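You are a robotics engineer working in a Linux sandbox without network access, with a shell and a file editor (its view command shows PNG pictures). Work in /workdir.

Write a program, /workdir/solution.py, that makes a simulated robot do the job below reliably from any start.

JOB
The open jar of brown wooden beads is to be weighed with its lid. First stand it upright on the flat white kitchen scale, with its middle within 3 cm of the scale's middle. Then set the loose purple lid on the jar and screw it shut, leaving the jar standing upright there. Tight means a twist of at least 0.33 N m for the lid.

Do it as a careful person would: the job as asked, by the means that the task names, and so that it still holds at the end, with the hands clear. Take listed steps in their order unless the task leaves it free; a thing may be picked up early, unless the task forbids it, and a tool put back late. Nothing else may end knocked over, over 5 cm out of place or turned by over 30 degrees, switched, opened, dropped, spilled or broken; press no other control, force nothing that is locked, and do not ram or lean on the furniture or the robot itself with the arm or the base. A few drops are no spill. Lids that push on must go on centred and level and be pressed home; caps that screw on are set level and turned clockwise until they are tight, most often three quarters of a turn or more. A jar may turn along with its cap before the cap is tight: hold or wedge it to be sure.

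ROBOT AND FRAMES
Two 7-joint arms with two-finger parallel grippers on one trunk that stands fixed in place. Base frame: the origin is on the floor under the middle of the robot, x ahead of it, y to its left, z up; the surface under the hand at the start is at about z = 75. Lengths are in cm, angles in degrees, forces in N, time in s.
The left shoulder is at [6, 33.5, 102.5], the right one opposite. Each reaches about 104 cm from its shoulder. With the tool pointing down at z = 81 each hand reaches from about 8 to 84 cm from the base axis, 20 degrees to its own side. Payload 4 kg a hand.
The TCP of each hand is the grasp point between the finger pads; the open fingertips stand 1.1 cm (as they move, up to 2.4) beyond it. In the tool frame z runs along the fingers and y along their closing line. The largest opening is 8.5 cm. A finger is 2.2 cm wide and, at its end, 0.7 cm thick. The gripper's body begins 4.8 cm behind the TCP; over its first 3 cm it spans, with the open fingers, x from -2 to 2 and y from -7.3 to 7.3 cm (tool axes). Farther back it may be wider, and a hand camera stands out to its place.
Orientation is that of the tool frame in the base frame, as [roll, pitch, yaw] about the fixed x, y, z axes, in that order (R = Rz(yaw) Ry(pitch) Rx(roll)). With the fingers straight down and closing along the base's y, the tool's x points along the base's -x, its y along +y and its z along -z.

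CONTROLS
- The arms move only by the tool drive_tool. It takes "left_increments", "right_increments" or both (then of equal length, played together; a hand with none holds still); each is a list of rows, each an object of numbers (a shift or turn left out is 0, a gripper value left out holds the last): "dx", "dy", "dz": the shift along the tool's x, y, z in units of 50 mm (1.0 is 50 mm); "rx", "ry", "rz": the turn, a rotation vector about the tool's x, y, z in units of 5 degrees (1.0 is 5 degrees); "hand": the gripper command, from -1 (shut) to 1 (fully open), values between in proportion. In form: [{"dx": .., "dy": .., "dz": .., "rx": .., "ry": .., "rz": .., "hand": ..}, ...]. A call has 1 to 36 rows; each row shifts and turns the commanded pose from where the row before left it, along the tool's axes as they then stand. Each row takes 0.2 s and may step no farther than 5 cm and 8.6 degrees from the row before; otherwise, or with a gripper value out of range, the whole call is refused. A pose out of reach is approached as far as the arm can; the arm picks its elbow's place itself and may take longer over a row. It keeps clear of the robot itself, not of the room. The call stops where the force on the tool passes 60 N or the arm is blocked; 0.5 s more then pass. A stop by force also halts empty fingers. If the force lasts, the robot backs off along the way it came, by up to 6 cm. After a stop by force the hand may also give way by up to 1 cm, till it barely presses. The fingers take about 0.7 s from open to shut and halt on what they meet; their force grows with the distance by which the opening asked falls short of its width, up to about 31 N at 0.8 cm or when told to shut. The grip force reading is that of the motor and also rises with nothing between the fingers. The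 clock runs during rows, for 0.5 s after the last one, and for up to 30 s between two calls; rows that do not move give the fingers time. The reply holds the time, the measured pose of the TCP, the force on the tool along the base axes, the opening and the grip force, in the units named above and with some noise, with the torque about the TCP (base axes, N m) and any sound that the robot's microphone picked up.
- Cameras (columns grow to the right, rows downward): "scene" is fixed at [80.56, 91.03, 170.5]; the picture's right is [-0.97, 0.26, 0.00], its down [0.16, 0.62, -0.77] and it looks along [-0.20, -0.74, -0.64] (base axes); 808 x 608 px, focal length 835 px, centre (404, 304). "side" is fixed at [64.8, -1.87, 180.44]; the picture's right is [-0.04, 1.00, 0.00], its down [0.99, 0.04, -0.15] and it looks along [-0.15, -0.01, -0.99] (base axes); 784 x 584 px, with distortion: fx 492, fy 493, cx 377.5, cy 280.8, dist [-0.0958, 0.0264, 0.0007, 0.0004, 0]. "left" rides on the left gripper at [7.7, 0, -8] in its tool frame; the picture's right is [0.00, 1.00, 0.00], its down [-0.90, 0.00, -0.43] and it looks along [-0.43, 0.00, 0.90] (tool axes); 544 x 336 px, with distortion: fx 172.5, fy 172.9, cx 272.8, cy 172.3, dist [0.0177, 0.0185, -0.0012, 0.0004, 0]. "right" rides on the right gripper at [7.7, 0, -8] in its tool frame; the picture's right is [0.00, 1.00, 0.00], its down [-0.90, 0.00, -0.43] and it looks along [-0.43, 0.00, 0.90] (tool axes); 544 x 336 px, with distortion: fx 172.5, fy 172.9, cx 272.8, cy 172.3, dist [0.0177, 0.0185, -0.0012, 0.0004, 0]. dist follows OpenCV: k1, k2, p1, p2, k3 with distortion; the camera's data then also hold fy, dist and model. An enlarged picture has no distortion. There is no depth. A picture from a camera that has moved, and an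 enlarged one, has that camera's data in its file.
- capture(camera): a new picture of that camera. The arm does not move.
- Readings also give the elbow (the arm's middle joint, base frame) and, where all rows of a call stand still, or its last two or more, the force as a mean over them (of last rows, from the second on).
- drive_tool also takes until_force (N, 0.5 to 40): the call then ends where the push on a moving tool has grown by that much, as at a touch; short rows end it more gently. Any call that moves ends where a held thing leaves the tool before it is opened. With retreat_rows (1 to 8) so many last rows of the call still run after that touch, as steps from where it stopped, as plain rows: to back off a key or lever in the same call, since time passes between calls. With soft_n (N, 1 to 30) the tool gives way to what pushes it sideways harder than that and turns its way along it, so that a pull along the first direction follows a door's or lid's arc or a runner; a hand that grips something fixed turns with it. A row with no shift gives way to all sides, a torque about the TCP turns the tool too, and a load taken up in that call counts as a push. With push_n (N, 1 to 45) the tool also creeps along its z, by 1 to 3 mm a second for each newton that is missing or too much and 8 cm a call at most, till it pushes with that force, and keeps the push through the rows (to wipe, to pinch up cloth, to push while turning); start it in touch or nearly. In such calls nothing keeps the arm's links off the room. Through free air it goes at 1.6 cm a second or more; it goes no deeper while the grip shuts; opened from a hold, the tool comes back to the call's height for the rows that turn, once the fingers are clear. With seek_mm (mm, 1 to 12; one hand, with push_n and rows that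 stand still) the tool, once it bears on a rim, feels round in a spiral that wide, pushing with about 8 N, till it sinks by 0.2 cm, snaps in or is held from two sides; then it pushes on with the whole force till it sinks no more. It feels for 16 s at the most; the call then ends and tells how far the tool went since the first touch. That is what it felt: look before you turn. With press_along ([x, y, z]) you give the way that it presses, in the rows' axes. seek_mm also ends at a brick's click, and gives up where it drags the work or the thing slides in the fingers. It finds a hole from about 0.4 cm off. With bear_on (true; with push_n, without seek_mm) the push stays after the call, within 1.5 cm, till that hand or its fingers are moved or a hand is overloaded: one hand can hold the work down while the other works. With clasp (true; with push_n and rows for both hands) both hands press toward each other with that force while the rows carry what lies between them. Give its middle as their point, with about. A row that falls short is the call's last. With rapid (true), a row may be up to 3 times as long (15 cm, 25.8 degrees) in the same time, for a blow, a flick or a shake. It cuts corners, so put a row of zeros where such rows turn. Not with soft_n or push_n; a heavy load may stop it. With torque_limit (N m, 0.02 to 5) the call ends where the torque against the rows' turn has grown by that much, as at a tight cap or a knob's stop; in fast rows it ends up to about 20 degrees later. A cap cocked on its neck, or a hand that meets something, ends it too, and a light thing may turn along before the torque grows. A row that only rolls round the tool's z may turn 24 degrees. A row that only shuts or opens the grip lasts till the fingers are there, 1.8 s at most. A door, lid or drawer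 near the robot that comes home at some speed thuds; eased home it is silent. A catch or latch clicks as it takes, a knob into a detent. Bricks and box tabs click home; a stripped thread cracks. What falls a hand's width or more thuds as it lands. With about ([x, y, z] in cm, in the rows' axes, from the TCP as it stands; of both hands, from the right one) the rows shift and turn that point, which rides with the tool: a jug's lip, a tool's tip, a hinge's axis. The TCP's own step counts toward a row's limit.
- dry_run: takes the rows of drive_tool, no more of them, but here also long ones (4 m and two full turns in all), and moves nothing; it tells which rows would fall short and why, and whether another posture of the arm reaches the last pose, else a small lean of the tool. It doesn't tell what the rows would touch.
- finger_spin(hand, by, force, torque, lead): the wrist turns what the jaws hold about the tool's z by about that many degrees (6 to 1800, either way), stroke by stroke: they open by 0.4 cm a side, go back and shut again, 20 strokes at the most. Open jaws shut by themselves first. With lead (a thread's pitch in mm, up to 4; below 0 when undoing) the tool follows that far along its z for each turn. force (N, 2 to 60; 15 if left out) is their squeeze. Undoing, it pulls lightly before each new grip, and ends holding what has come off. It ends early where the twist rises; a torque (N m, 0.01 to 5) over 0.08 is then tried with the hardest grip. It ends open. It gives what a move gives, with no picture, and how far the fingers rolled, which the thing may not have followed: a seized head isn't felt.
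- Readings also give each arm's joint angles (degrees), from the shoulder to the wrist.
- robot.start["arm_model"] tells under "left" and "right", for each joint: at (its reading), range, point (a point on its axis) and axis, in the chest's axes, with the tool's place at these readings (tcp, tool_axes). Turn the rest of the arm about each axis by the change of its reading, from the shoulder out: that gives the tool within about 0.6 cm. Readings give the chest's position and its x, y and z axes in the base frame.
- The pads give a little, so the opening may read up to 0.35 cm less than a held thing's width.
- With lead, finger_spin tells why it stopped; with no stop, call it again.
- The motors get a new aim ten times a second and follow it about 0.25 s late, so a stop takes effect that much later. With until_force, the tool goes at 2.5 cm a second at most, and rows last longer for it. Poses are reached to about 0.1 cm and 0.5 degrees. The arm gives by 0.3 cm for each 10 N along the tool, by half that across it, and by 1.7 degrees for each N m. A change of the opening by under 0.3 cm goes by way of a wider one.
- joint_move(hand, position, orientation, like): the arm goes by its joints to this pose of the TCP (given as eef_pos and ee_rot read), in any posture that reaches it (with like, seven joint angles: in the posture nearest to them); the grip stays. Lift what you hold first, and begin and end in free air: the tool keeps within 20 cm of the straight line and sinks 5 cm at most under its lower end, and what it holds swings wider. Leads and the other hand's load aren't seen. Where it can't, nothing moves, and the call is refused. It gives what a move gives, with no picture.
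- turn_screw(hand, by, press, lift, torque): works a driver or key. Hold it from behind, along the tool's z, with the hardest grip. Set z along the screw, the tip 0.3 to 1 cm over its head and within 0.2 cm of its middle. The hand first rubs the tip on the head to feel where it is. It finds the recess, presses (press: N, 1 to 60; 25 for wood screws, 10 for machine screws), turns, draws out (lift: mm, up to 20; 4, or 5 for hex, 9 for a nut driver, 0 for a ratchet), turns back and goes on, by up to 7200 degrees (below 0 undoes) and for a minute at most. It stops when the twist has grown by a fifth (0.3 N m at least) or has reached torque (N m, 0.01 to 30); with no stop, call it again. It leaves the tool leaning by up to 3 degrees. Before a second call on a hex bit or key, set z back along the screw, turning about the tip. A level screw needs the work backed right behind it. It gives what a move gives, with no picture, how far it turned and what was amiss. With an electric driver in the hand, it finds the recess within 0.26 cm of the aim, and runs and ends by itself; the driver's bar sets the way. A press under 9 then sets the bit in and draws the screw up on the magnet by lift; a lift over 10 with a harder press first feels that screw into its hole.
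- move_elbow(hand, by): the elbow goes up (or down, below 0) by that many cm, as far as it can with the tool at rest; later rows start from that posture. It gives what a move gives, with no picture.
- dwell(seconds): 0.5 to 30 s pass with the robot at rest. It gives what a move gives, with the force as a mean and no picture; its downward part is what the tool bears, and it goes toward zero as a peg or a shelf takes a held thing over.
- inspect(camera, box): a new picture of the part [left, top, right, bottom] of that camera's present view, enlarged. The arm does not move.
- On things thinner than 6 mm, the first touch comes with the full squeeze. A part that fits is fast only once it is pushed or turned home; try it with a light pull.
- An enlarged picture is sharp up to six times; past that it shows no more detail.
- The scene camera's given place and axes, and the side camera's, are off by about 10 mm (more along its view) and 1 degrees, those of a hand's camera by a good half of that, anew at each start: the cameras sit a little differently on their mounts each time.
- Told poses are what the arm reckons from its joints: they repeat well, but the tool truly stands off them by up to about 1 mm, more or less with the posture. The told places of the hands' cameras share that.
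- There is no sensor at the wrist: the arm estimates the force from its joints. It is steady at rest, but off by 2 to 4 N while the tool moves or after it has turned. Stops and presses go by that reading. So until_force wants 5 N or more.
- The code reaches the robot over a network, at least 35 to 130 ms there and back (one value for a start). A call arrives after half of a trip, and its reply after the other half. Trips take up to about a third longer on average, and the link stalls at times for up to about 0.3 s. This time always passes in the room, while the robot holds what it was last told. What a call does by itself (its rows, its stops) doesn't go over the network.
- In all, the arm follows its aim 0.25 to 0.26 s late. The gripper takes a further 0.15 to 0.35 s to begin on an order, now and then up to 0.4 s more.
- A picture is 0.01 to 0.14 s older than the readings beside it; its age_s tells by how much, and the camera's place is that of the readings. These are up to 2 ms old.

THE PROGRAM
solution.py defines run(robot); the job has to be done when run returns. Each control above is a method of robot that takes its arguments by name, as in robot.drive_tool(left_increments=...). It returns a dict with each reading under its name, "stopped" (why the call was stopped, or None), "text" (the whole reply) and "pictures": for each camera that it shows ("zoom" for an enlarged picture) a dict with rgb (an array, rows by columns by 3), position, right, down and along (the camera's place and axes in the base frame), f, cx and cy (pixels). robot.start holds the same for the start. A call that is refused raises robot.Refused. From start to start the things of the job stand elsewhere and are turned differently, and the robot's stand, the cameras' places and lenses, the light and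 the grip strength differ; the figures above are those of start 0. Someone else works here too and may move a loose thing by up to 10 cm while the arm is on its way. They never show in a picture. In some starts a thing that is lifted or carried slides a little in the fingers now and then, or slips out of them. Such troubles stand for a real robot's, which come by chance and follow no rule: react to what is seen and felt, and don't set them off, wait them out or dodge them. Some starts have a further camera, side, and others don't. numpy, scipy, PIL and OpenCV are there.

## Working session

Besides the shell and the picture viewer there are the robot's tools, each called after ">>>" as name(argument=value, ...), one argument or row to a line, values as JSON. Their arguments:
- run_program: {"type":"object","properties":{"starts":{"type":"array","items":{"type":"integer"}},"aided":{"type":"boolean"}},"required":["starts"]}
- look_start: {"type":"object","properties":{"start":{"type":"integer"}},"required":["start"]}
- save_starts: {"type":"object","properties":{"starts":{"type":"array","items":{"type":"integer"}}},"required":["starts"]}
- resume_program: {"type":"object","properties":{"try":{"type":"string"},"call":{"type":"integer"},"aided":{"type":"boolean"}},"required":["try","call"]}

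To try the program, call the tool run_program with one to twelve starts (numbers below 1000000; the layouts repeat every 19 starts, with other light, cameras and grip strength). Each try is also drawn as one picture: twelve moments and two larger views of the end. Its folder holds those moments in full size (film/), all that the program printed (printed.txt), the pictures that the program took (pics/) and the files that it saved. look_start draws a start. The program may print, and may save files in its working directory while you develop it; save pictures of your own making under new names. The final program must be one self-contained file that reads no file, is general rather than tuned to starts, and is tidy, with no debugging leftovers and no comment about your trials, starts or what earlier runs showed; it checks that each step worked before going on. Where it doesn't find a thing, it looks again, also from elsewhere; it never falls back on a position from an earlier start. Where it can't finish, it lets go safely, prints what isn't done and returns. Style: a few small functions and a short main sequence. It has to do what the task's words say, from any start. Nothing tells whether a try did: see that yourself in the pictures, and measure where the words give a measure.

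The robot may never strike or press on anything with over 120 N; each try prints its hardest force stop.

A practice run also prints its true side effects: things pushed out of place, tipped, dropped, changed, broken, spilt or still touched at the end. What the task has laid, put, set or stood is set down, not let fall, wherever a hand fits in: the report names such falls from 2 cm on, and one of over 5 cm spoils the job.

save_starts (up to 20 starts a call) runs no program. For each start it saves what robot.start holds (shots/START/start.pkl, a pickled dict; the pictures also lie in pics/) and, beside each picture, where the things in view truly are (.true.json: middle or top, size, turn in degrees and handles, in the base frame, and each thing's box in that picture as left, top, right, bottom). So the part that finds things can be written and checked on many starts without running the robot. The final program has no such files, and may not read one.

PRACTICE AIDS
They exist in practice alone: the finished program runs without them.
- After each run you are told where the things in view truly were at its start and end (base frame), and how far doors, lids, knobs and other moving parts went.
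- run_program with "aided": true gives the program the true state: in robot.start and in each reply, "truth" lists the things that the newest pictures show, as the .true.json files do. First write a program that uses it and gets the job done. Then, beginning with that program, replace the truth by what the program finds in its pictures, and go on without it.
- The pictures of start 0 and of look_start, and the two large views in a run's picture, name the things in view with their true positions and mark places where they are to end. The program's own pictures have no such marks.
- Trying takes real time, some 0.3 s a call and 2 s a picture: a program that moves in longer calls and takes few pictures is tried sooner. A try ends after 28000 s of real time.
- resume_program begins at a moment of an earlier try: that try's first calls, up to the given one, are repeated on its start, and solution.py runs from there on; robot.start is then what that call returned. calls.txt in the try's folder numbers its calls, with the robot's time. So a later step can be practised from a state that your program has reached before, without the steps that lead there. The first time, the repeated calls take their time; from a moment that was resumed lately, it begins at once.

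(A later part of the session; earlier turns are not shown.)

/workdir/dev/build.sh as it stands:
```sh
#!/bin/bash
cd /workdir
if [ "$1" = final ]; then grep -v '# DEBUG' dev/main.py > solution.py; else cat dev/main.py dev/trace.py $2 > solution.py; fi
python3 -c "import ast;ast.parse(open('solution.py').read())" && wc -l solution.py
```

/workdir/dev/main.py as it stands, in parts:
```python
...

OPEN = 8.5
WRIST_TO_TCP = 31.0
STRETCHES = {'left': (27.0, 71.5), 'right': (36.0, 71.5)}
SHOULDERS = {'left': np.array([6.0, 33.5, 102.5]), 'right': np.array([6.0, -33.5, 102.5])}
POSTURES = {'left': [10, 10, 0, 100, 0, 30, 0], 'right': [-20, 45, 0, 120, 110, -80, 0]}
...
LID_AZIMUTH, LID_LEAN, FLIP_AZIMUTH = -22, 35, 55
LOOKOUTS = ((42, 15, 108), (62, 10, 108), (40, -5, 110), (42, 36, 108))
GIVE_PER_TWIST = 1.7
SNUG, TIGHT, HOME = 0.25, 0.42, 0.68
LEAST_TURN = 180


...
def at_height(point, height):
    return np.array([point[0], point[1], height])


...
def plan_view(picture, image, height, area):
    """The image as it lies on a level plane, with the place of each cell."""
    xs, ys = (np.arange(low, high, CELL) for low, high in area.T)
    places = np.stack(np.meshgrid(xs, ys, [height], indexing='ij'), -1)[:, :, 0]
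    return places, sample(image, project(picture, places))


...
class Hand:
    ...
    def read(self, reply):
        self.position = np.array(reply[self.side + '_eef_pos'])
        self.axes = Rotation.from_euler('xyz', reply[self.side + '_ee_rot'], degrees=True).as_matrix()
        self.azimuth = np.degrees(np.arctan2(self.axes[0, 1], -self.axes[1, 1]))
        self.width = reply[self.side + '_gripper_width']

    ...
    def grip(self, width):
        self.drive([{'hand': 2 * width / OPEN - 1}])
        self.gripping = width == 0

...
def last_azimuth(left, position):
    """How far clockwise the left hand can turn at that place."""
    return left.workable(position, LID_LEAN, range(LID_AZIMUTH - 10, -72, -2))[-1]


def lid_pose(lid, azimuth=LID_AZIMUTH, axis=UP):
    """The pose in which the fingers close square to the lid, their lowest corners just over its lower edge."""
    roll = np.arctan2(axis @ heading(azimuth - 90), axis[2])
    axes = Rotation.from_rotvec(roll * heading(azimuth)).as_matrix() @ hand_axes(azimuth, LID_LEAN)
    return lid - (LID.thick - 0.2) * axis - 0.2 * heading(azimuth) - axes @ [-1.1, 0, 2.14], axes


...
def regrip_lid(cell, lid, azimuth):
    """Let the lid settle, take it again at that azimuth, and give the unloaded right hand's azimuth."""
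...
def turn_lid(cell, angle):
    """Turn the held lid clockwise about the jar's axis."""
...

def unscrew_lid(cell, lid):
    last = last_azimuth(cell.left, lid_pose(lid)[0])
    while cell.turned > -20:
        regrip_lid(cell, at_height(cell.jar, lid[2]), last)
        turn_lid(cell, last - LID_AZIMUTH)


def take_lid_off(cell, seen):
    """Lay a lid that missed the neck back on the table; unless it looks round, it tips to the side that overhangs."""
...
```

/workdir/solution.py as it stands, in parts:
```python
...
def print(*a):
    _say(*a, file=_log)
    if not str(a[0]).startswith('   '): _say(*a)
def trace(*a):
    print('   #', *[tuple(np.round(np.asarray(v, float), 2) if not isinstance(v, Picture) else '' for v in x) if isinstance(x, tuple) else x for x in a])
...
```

```bash
cd /workdir; python3 - <<'EOF'
s=open('dev/main.py').read()
def rep(a,b):
    global s
    assert s.count(a)==1,(s.count(a),a)
    s=s.replace(a,b)
rep('''def unscrew_lid(cell, lid):
    last = last_azimuth(cell.left, lid_pose(lid)[0])
    while cell.turned > -20:
        regrip_lid(cell, at_height(cell.jar, lid[2]), last)
        turn_lid(cell, last - LID_AZIMUTH)
''','''def unscrew_lid(cell, lid):
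    """Turn the lid back until it is free of the thread."""
    last = last_azimuth(cell.left, lid_pose(lid)[0])
    while cell.turned > -20:
        regrip_lid(cell, at_height(cell.jar, lid[2]), last)
        turn_lid(cell, last - LID_AZIMUTH)
    cell.turned = 0.0
''')
rep('''OPEN = 8.5
WRIST_TO_TCP = 31.0
STRETCHES =''','''OPEN = 8.5
# The arms: how far the wrist may be from the shoulder, and the joint angles that each hand works near.
WRIST_TO_TCP = 31.0
STRETCHES =''')
rep('''GIVE_PER_TWIST = 1.7
SNUG, TIGHT, HOME = 0.25, 0.42, 0.68
LEAST_TURN = 180
''','''
# Screwing slows at SNUG and ends at HOME, or a little past TIGHT; a stop before LEAST_TURN means a cocked lid.
SNUG, TIGHT, HOME = 0.25, 0.42, 0.68
LEAST_TURN = 180
GIVE_PER_TWIST = 1.7
''')
open('dev/main.py','w').write(s)
EOF
dev/build.sh final; grep -nE 'DEBUG|trace|truth|open\(|pickle' solution.py; awk 'length>120 {print FNR": "length}' solution.py; python3 -m pyflakes solution.py 2>&1 | head; sed -n 1,55p solution.py; sed -n '/^def hold_open_jar/,$p' solution.py
```

```text
863 solution.py
python3.13: No module named pyflakes
"""Stand the open bead jar on the kitchen scale, then screw its lid on.

The right hand carries and steadies the jar; the left hand watches the scale and works the lid.
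Lengths are in cm, angles in degrees and twists in N m, all in the base frame unless named otherwise.
"""
from collections import namedtuple

import cv2
import numpy as np
from scipy.optimize import least_squares
from scipy.spatial.transform import Rotation

Picture = namedtuple('Picture', 'rgb position frame focal middle bend')
Round = namedtuple('Round', 'name radius thick top hollow')
Seen = namedtuple('Seen', 'centre axis quality picture')
Grip = namedtuple('Grip', 'centre axis')
Scale = namedtuple('Scale', 'centre yaw score')

UP = np.array([0.0, 0.0, 1.0])
TABLE_Z = 75.0
BENCH = np.array([[15.0, -70.0], [110.0, 50.0]])
CELL = 0.25

# A round thing is placed by the middle of its upper face. The clear jar is known by its purple neck ring.
LID = Round('lid', radius=2.55, thick=1.5, top=1.5, hollow=False)
JAR = Round('jar', radius=2.55, thick=0.12, top=7.87, hollow=True)
SHUT_JAR = Round('shut jar', radius=2.55, thick=1.9, top=9.65, hollow=False)
# Heights of the lid's top over the ring: lying on the rim, and at the most when it has gone over the neck.
ON_RIM, OVER_NECK = 2.85, 2.45
# A level lid's outline fits at least this well; one that hangs on the rim tilts by that much.
ROUND, HANG_TILT = 0.84, 24
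SCALE_HALF, SCALE_THICK = np.array([11.0, 8.5]), 1.8

OPEN = 8.5
# The arms: how far the wrist may be from the shoulder, and the joint angles that each hand works near.
WRIST_TO_TCP = 31.0
STRETCHES = {'left': (27.0, 71.5), 'right': (36.0, 71.5)}
SHOULDERS = {'left': np.array([6.0, 33.5, 102.5]), 'right': np.array([6.0, -33.5, 102.5])}
POSTURES = {'left': [10, 10, 0, 100, 0, 30, 0], 'right': [-20, 45, 0, 120, 110, -80, 0]}
JAR_AZIMUTH, CARRY_LEAN, CARRY_HEIGHT, HOLD_LEAN, HOLD_HEIGHT = 65, 65, 4.0, 80, 5.0
LID_AZIMUTH, LID_LEAN, FLIP_AZIMUTH = -22, 35, 55
LOOKOUTS = ((42, 15, 108), (62, 10, 108), (40, -5, 110), (42, 36, 108))

# Screwing slows at SNUG and ends at HOME, or a little past TIGHT; a stop before LEAST_TURN means a cocked lid.
SNUG, TIGHT, HOME = 0.25, 0.42, 0.68
LEAST_TURN = 180
GIVE_PER_TWIST = 1.7


class Setback(Exception):
    """A step did not work out."""


# ---------------------------------------------------------------- geometry

def hold_open_jar(cell):
    if apart(grasp_jar(cell, HOLD_LEAN, HOLD_HEIGHT).centre, cell.jar) > 1.5:
        cell.jar_stands = False
        raise Setback('the jar has been moved')


def hold_capped_jar(cell):
    """Steady the jar where the left camera has seen its lid; gives the lid's centre."""
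    for pose in jar_path(cell, cell.jar, HOLD_LEAN, HOLD_HEIGHT):
        cell.right.move(*pose, wary=True)
    lid = shut_on_jar(cell.right, cell.left.camera, LID, cell.jar + OVER_NECK * UP).centre
    cell.jar = at_height(lid, cell.jar[2])
    return lid


def set_lid(cell, grip):
    """Steady the jar with the right hand and lower the lid over its neck, aiming anew if it lands on the rim."""
    left = cell.left
    grip = bring_lid(cell, grip)
    hold_open_jar(cell)
    for nudge in (*np.zeros((2, 3)), *circle(-0.08, 5)):
        ring = left.camera.look(JAR, cell.jar)
        if not ring:
            raise Setback('the jar went out of sight')
        cell.jar, cell.turned = ring.centre + cell.parallax, 0.0
        aim = cell.jar + nudge + ON_RIM * UP
        grip = carry_lid(left, grip, aim + 1.3 * UP)
        for clearance in (0.9, 0.6, 0.35):
            left.glide(*upright_pose(grip, aim + clearance * UP, hand_axes(LID_AZIMUTH, LID_LEAN)), 0.15, 1.0)
        left.lower(2.0, step=0.1)
        seen = left.camera.look(LID, left.place_of(grip))
        if not seen:
            raise Setback('the lid slipped out of the fingers')
        if seen.centre[2] - cell.jar[2] < OVER_NECK:
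            return seen.centre
        if seen.centre[2] - cell.jar[2] > ON_RIM + 0.25:
            raise Setback('the lid has tilted in the fingers')
        print('The lid did not go over the neck; aiming again.')
        grip = bring_lid(cell, grip)
    raise Setback('the lid does not go over the neck')


def regrip_lid(cell, lid, azimuth):
    """Let the lid settle, take it again at that azimuth, and give the unloaded right hand's azimuth."""
    left, right = cell.left, cell.right
    left.grip(6.3)
    left.move(*lid_pose(lid, azimuth), within=0.12)
    right.follow(right.robot.dwell(seconds=0.5))
    left.grip(0)
    if not 4.7 < left.width < 5.4:
        raise Setback('the lid is not in the hand')
    return right.azimuth


def turn_lid(cell, angle):
    """Turn the held lid clockwise about the jar's axis."""
    left, turn = cell.left, Rotation.from_euler('z', -angle, degrees=True).as_matrix()
    reply = left.glide(cell.jar + turn @ (left.position - cell.jar), turn @ left.axes, 1.0, 3.0)
    if reply['stopped']:
        raise Setback(f'the lid cannot be turned: {reply["stopped"]}')
    cell.right.follow(reply)
    cell.turned += angle


def screw_lid(cell, lid):
    """Turn the lid stroke by stroke until it is home; the twist shows in how far the steadying hand gives."""
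    left = cell.left
    last, twist, past_tight = last_azimuth(left, lid_pose(lid)[0]), 0.0, 0.0
    for _ in range(20):
        unloaded = regrip_lid(cell, at_height(cell.jar, lid[2] - 0.3 * min(cell.turned / 270, 1)), LID_AZIMUTH)
        while left.azimuth - 2 > last:
            angle = min(7.0 if twist < SNUG else 1.5, left.azimuth - last)
            turn_lid(cell, angle)
            twist = (unloaded - cell.right.azimuth) / GIVE_PER_TWIST
            past_tight = past_tight + angle if twist > TIGHT else 0.0
            if twist > HOME or past_tight > 14:
                return twist
    raise Setback('the lid does not get tight')


def unscrew_lid(cell, lid):
    """Turn the lid back until it is free of the thread."""
    last = last_azimuth(cell.left, lid_pose(lid)[0])
    while cell.turned > -20:
        regrip_lid(cell, at_height(cell.jar, lid[2]), last)
        turn_lid(cell, last - LID_AZIMUTH)
    cell.turned = 0.0


def take_lid_off(cell, seen):
    """Lay a lid that missed the neck back on the table; unless it looks round, it tips to the side that overhangs."""
    left, centre, axis = cell.left, seen.centre, UP
    if seen.quality < ROUND:
        overhang = at_height(centre - cell.jar, 0) / apart(centre, cell.jar)
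        axis = UP * np.cos(np.radians(HANG_TILT)) + overhang * np.sin(np.radians(HANG_TILT))
        centre = cell.jar + OVER_NECK * axis
    position, axes = lid_pose(centre, axis=axis)
    left.move(position + 3 * axis, axes)
    left.move(position, within=0.15, wary=True)
    left.grip(0)
    if left.width < 4.7:
        raise Setback('the lid is not in the hand')
    left.move(position + 3 * axis, step=0.5)
    left.move(position + 4 * UP, hand_axes(LID_AZIMUTH, LID_LEAN))
    put_lid_back(cell)


def lid_is_seated(cell):
    """Whether the lid sits over the neck already; if not, the jar is left open in its place."""
    left, on_rim = cell.left, cell.jar + ON_RIM * UP
    left.grip(7.0)
    left.move(*lid_pose(on_rim + 3 * UP))
    ring = left.camera.look(JAR, cell.jar)
    if ring and np.linalg.norm(ring.centre - cell.jar) < 1.0:
        return False
    lid = left.camera.look(LID, on_rim)
    if not lid:
        cell.jar_stands = False
        raise Setback('the jar has been moved')
    if lid.quality >= ROUND and lid.centre[2] - cell.jar[2] < OVER_NECK:
        cell.jar = at_height(lid.centre, cell.jar[2])
        return True
    print('The lid hangs on the rim; taking it back to the table.')
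    take_lid_off(cell, lid)
    return False


def close_jar(cell):
    lid = hold_capped_jar(cell) if lid_is_seated(cell) else set_lid(cell, fetch_lid(cell))
    twist = screw_lid(cell, lid)
    print(f'The lid stopped after {cell.turned:.0f} degrees, at {twist:.2f} N m.')
    if cell.turned < LEAST_TURN:
        unscrew_lid(cell, lid)
        raise Setback('the lid bound too early to be on straight')
    cell.lid_tight = True


# ---------------------------------------------------------------- the job

def lid_engaged(cell):
    """Whether the left hand stands where it holds a lid that has gone over the neck."""
    highest = lid_pose(cell.jar + OVER_NECK * UP)[0]
    return apart(cell.left.position, highest) < 2.0 and cell.left.position[2] < highest[2] + 0.2


def clear_hands(cell):
    """Put down whatever is held in the air, let go, and draw both hands back."""
    left, right = cell.left, cell.right
    if left.gripping and left.width > 4.0 and not lid_engaged(cell):
        put_lid_back(cell)
    if left.position[2] < TABLE_Z + 20:
        left.grip(7.0)
        left.rise(TABLE_Z + 21)
    if right.gripping and not cell.jar_stands:
        right.lower(4.5)
    if right.gripping or right.position[2] < TABLE_Z + 12:
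        release_jar(right)


def check_result(cell):
    middle = cell.watch_scale()
    seen = cell.left.camera.look(SHUT_JAR, cell.jar + (SHUT_JAR.top - JAR.top) * UP)
    if not seen or apart(seen.centre, middle) > 3.0:
        raise Setback('the shut jar is not seen in the middle of the scale')
    print(f'Done: the shut jar stands {apart(seen.centre, middle):.1f} cm from the middle of the scale.')


def attempt(step, cell):
    """Tell whether the step went through."""
    try:
        step(cell)
    except (Setback, cell.left.robot.Refused) as problem:
        print(f'Setback: {problem}.')
        return False
    return True


def do_rest(cell):
    if not cell.jar_stands:
        stand_jar(cell)
    if not cell.lid_tight:
        close_jar(cell)
    clear_hands(cell)
    check_result(cell)


def run(robot):
    cell = Cell(robot)
    for _ in range(12):
        if attempt(do_rest, cell):
            return
        attempt(clear_hands, cell)
    steps = {'standing the jar on the scale': cell.jar_stands, 'screwing the lid shut': cell.lid_tight,
             'the final check': False}
    print('Not done: ' + ', '.join(step for step, done in steps.items() if not done) + '.')
```

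```bash
cd /workdir; sed -i 's/\bCELL\b/GRID/g; s/\bROUND\b/LEVEL_FIT/g; s/with the place of each cell\./with the place of each grid point./' dev/main.py; dev/build.sh final; awk 'length>120 {print FNR": "length}' solution.py; python3 - <<'EOF'
import glob,re,numpy as np
run=[];fin=[];ft=[]
for f in glob.glob('/workdir/runs/0[12]*/trace.txt'):
    seq=[]
    for l in open(f):
        m=re.match(r'\s+# turned (-?\d+) twist (-?[\d.]+) (-?[\d.]+) (-?[\d.]+)',l)
        if m: seq.append(tuple(map(float,m.groups())))
        elif l.startswith('The lid stopped') and seq:
            a=np.array(seq); e=a[-1,0]
            run.append((a[a[:,0]<e-30,1].max(),f)); fin.append((e,a[-1,1],abs(a[-1,2]),abs(a[-1,3]),a[:,1].max())); seq=[]
print(len(run),'max running twist',sorted(run)[-5:])
fin=np.array(fin); print(np.round(np.percentile(fin,[0,5,50,95,100],axis=0),2))
EOF
python3 - <<'EOF'
import ast,re
src=open('/workdir/solution.py').read(); t=ast.parse(src)
names=[n.name for n in ast.walk(t) if isinstance(n,(ast.FunctionDef,ast.ClassDef))]+[x.id for n in t.body if isinstance(n,ast.Assign) for x in ast.walk(n.targets[0]) if isinstance(x,ast.Name)]
print([n for n in names if len(re.findall(r'\b'+n+r'\b',src))<2])
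EOF
```

```text
863 solution.py
56 max running twist [(np.float64(0.18), '/workdir/runs/015_start40/trace.txt'), (np.float64(0.18), '/workdir/runs/028_start60/trace.txt'), (np.float64(0.23), '/workdir/runs/022_start53/trace.txt'), (np.float64(0.24), '/workdir/runs/028_start58/trace.txt'), (np.float64(0.35), '/workdir/runs/020_start2/trace.txt')]
[[2.2200e+02 5.2000e-01 2.0000e-01 1.4000e-01 5.9000e-01]
 [2.4975e+02 5.9000e-01 3.7000e-01 3.1000e-01 5.9000e-01]
 [2.7600e+02 7.0000e-01 6.5000e-01 8.0000e-01 7.0000e-01]
 [2.8450e+02 9.5000e-01 9.8000e-01 1.1100e+00 9.5000e-01]
 [2.8600e+02 1.0000e+00 1.2800e+00 1.3200e+00 1.0000e+00]]
['run']
```

```bash
cd /workdir; python3 - <<'EOF'
import glob,re,numpy as np
np.set_printoptions(precision=2,suppress=True,linewidth=200)
for f in sorted(glob.glob('/workdir/runs/0[12]*/trace.txt')):
    seq=[];grip={}
    for l in open(f):
        m=re.match(r'\s+t\d+ ([lr]) .* w ([\d.]+) ([\d.]+) F',l)
        if m: grip[m[1]]=m[3]
        m=re.match(r'\s+# turned (-?\d+) twist (-?[\d.]+) (-?[\d.]+) (-?[\d.]+)',l)
        if m: seq.append(tuple(map(float,m.groups())))
        elif l.startswith('The lid stopped') and seq:
            a=np.array(seq)
            if min(abs(a[-1,2]),abs(a[-1,3]))<0.42: print(f,grip); print(a[-13:].T)
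            seq=[]
EOF
```

```text
/workdir/runs/013_start4/trace.txt {'l': '20.7', 'r': '20.8'}
[[256.   257.   259.   260.   262.   263.   265.   266.   268.   269.   271.   272.   274.  ]
 [  0.35   0.41   0.41   0.47   0.47   0.53   0.59   0.59   0.64   0.65   0.65   0.65   0.65]
 [  0.32   0.31   0.27   0.48   0.37   0.44   0.42   0.29   0.47   0.52   0.65   0.57   0.62]
 [ -0.01  -0.29  -0.29  -0.35  -0.57  -0.64  -0.54  -0.58  -0.64  -0.7   -0.52  -0.4   -0.25]]
/workdir/runs/013_start6/trace.txt {'l': '40.7', 'r': '40.5'}
[[248.   255.   257.   258.   260.   261.   263.   264.   266.   267.   269.   270.   272.  ]
 [  0.24   0.35   0.41   0.47   0.47   0.47   0.53   0.53   0.58   0.58   0.64   0.64   0.64]
 [ -0.21   0.16   0.2    0.17   0.1    0.1    0.18   0.25   0.44   0.53   0.53   0.49   0.4 ]
 [ -0.16  -0.27  -0.22  -0.23  -0.3   -0.29  -0.41  -0.34  -0.55  -0.54  -0.53  -0.46  -0.25]]
/workdir/runs/014_start11/trace.txt {'l': '26.4', 'r': '26.4'}
[[258.   259.   261.   262.   264.   265.   267.   268.   270.   271.   273.   274.   276.  ]
 [  0.36   0.36   0.41   0.41   0.47   0.47   0.53   0.59   0.59   0.59   0.59   0.53   0.76]
 [  0.25   0.32   0.38   0.42   0.49   0.23   0.29   0.33   0.55   0.49   0.4    0.3    0.59]
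 [ -0.06  -0.28  -0.39  -0.34  -0.33  -0.43  -0.4   -0.37  -0.4   -0.48  -0.49  -0.53  -0.33]]
/workdir/runs/014_start16/trace.txt {'l': '39.9', 'r': '40.2'}
[[247.   254.   261.   262.   264.   265.   267.   268.   270.   271.   273.   274.   276.  ]
 [ -0.01   0.23   0.41   0.47   0.47   0.53   0.53   0.58   0.59   0.65   0.58   0.59   0.59]
 [  0.04   0.38   0.34   0.46   0.45   0.46   0.53   0.66   0.63   0.48   0.69   0.72   0.82]
 [  0.    -0.11  -0.2   -0.39  -0.31  -0.33  -0.29  -0.33  -0.38  -0.36  -0.35  -0.33  -0.38]]
/workdir/runs/015_start39/trace.txt {'l': '30.3', 'r': '30.4'}
[[255.   256.   258.   259.   261.   262.   264.   265.   267.   268.   270.   271.   273.  ]
 [  0.35   0.46   0.41   0.47   0.47   0.52   0.58   0.58   0.64   0.64   0.64   0.64   0.64]
 [  0.11   0.24   0.19   0.46   0.22   0.41   0.23   0.31   0.46   0.54   0.55   0.41   0.31]
 [  0.04  -0.09  -0.11  -0.29  -0.38  -0.34  -0.22  -0.34  -0.52  -0.48  -0.51  -0.58  -0.5 ]]
/workdir/runs/015_start44/trace.txt {'l': '43.1', 'r': '44.1'}
[[213.   220.   227.   234.   240.   247.   254.   261.   262.   264.   265.   267.   268.  ]
 [  0.     0.     0.     0.     0.     0.12   0.24   0.46   0.47   0.53   0.53   0.59   0.59]
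 [ -0.06   0.08  -0.07   0.15   0.01   0.11   0.31   0.17   0.29   0.08   0.13   0.31   0.39]
 [  0.15   0.03   0.02   0.09   0.04  -0.04  -0.18  -0.47  -0.46  -0.47  -0.43  -0.45  -0.49]]
/workdir/runs/015_start48/trace.txt {'l': '22.7', 'r': '21.3'}
[[259.   260.   262.   263.   265.   266.   268.   269.   271.   272.   274.   275.   277.  ]
 [  0.35   0.35   0.35   0.47   0.47   0.47   0.47   0.59   0.53   0.58   0.58   0.53   0.58]
 [  0.56   0.51   0.48   0.55   0.61   0.63   0.5    0.6    0.7    0.65   0.68   0.8    0.77]
 [ -0.08  -0.15   0.03  -0.19  -0.14  -0.09  -0.14  -0.25  -0.28  -0.38  -0.32  -0.38  -0.35]]
/workdir/runs/019_start1/trace.txt {'l': '21.8', 'r': '19.7'}
[[244.   251.   258.   259.   261.   262.   264.   265.   267.   268.   270.   271.   273.  ]
 [  0.12   0.23   0.41   0.47   0.47   0.47   0.53   0.59   0.58   0.65   0.47   0.46   0.52]
 [  0.03   0.16   0.53   0.62   0.61   0.63   0.63   0.71   0.69   0.75   0.54   0.49   0.45]
 [ -0.02  -0.17  -0.42  -0.36  -0.42  -0.45  -0.68  -0.57  -0.62  -0.65  -0.61  -0.55  -0.41]]
/workdir/runs/019_start10/trace.txt {'l': '23.1', 'r': '23.7'}
[[258.   260.   261.   263.   264.   266.   267.   269.   270.   272.   273.   275.   276.  ]
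 [  0.36   0.47   0.41   0.47   0.53   0.53   0.59   0.59   0.65   0.58   0.47   0.64   0.65]
 [  0.2   -0.06   0.02  -0.04   0.1   -0.02   0.16   0.33   0.25   0.42   0.01   0.17   0.2 ]
 [ -0.55  -0.49  -0.51  -0.69  -0.54  -0.82  -0.76  -0.89  -0.97  -0.7   -0.64  -0.64  -0.72]]
/workdir/runs/020_start42/trace.txt {'l': '19.5', 'r': '19.5'}
[[254.   256.   257.   259.   260.   262.   263.   265.   266.   268.   269.   271.   272.  ]
 [  0.35   0.35   0.4    0.46   0.52   0.52   0.52   0.58   0.58   0.58   0.58   0.64   0.64]
 [  0.17   0.14   0.12   0.32   0.36   0.24   0.39   0.4    0.49   0.53   0.65   0.57   0.62]
 [ -0.06  -0.14  -0.01   0.05   0.1    0.01  -0.11  -0.19  -0.14  -0.15  -0.04  -0.03  -0.14]]
/workdir/runs/023_start56/trace.txt {'l': '29.7', 'r': '29.5'}
[[214.   221.   228.   235.   241.   248.   255.   262.   264.   265.   267.   268.   270.  ]
 [  0.12   0.06   0.12   0.06   0.06   0.12   0.24   0.46   0.47   0.47   0.52   0.58   0.59]
 [ -0.25  -0.3   -0.3   -0.36  -0.43  -0.16  -0.03   0.16   0.21   0.2    0.3    0.35   0.31]
 [ -0.41  -0.32  -0.22  -0.23  -0.23  -0.16  -0.28  -0.33  -0.38  -0.27  -0.28  -0.56  -0.53]]
/workdir/runs/027_start56/trace.txt {'l': '29.4', 'r': '30.1'}
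[[234.   241.   248.   255.   256.   258.   259.   261.   262.   264.   265.   267.   268.  ]
 [  0.11   0.06   0.24   0.35   0.41   0.41   0.47   0.53   0.53   0.53   0.59   0.65   0.7 ]
 [ -0.17  -0.24   0.08   0.26   0.31   0.29   0.33   0.3    0.27   0.29   0.28   0.31   0.39]
 [ -0.01   0.02  -0.08  -0.13  -0.2   -0.2   -0.25  -0.23  -0.24  -0.36  -0.64  -0.69  -0.77]]
/workdir/runs/028_start60/trace.txt {'l': '28.0', 'r': '27.8'}
[[210.   211.   213.   214.   216.   217.   219.   220.   222.   223.   225.   226.   228.  ]
 [  0.42   0.41   0.47   0.53   0.53   0.53   0.59   0.59   0.53   0.65   0.59   0.41   0.71]
 [  0.6    0.4    0.61   0.52   0.58   0.52   0.51   0.65   0.67   0.82   0.68   0.38   0.83]
 [ -0.3   -0.28  -0.31  -0.33  -0.38  -0.39  -0.45  -0.43  -0.4   -0.47  -0.45  -0.11  -0.39]]
```

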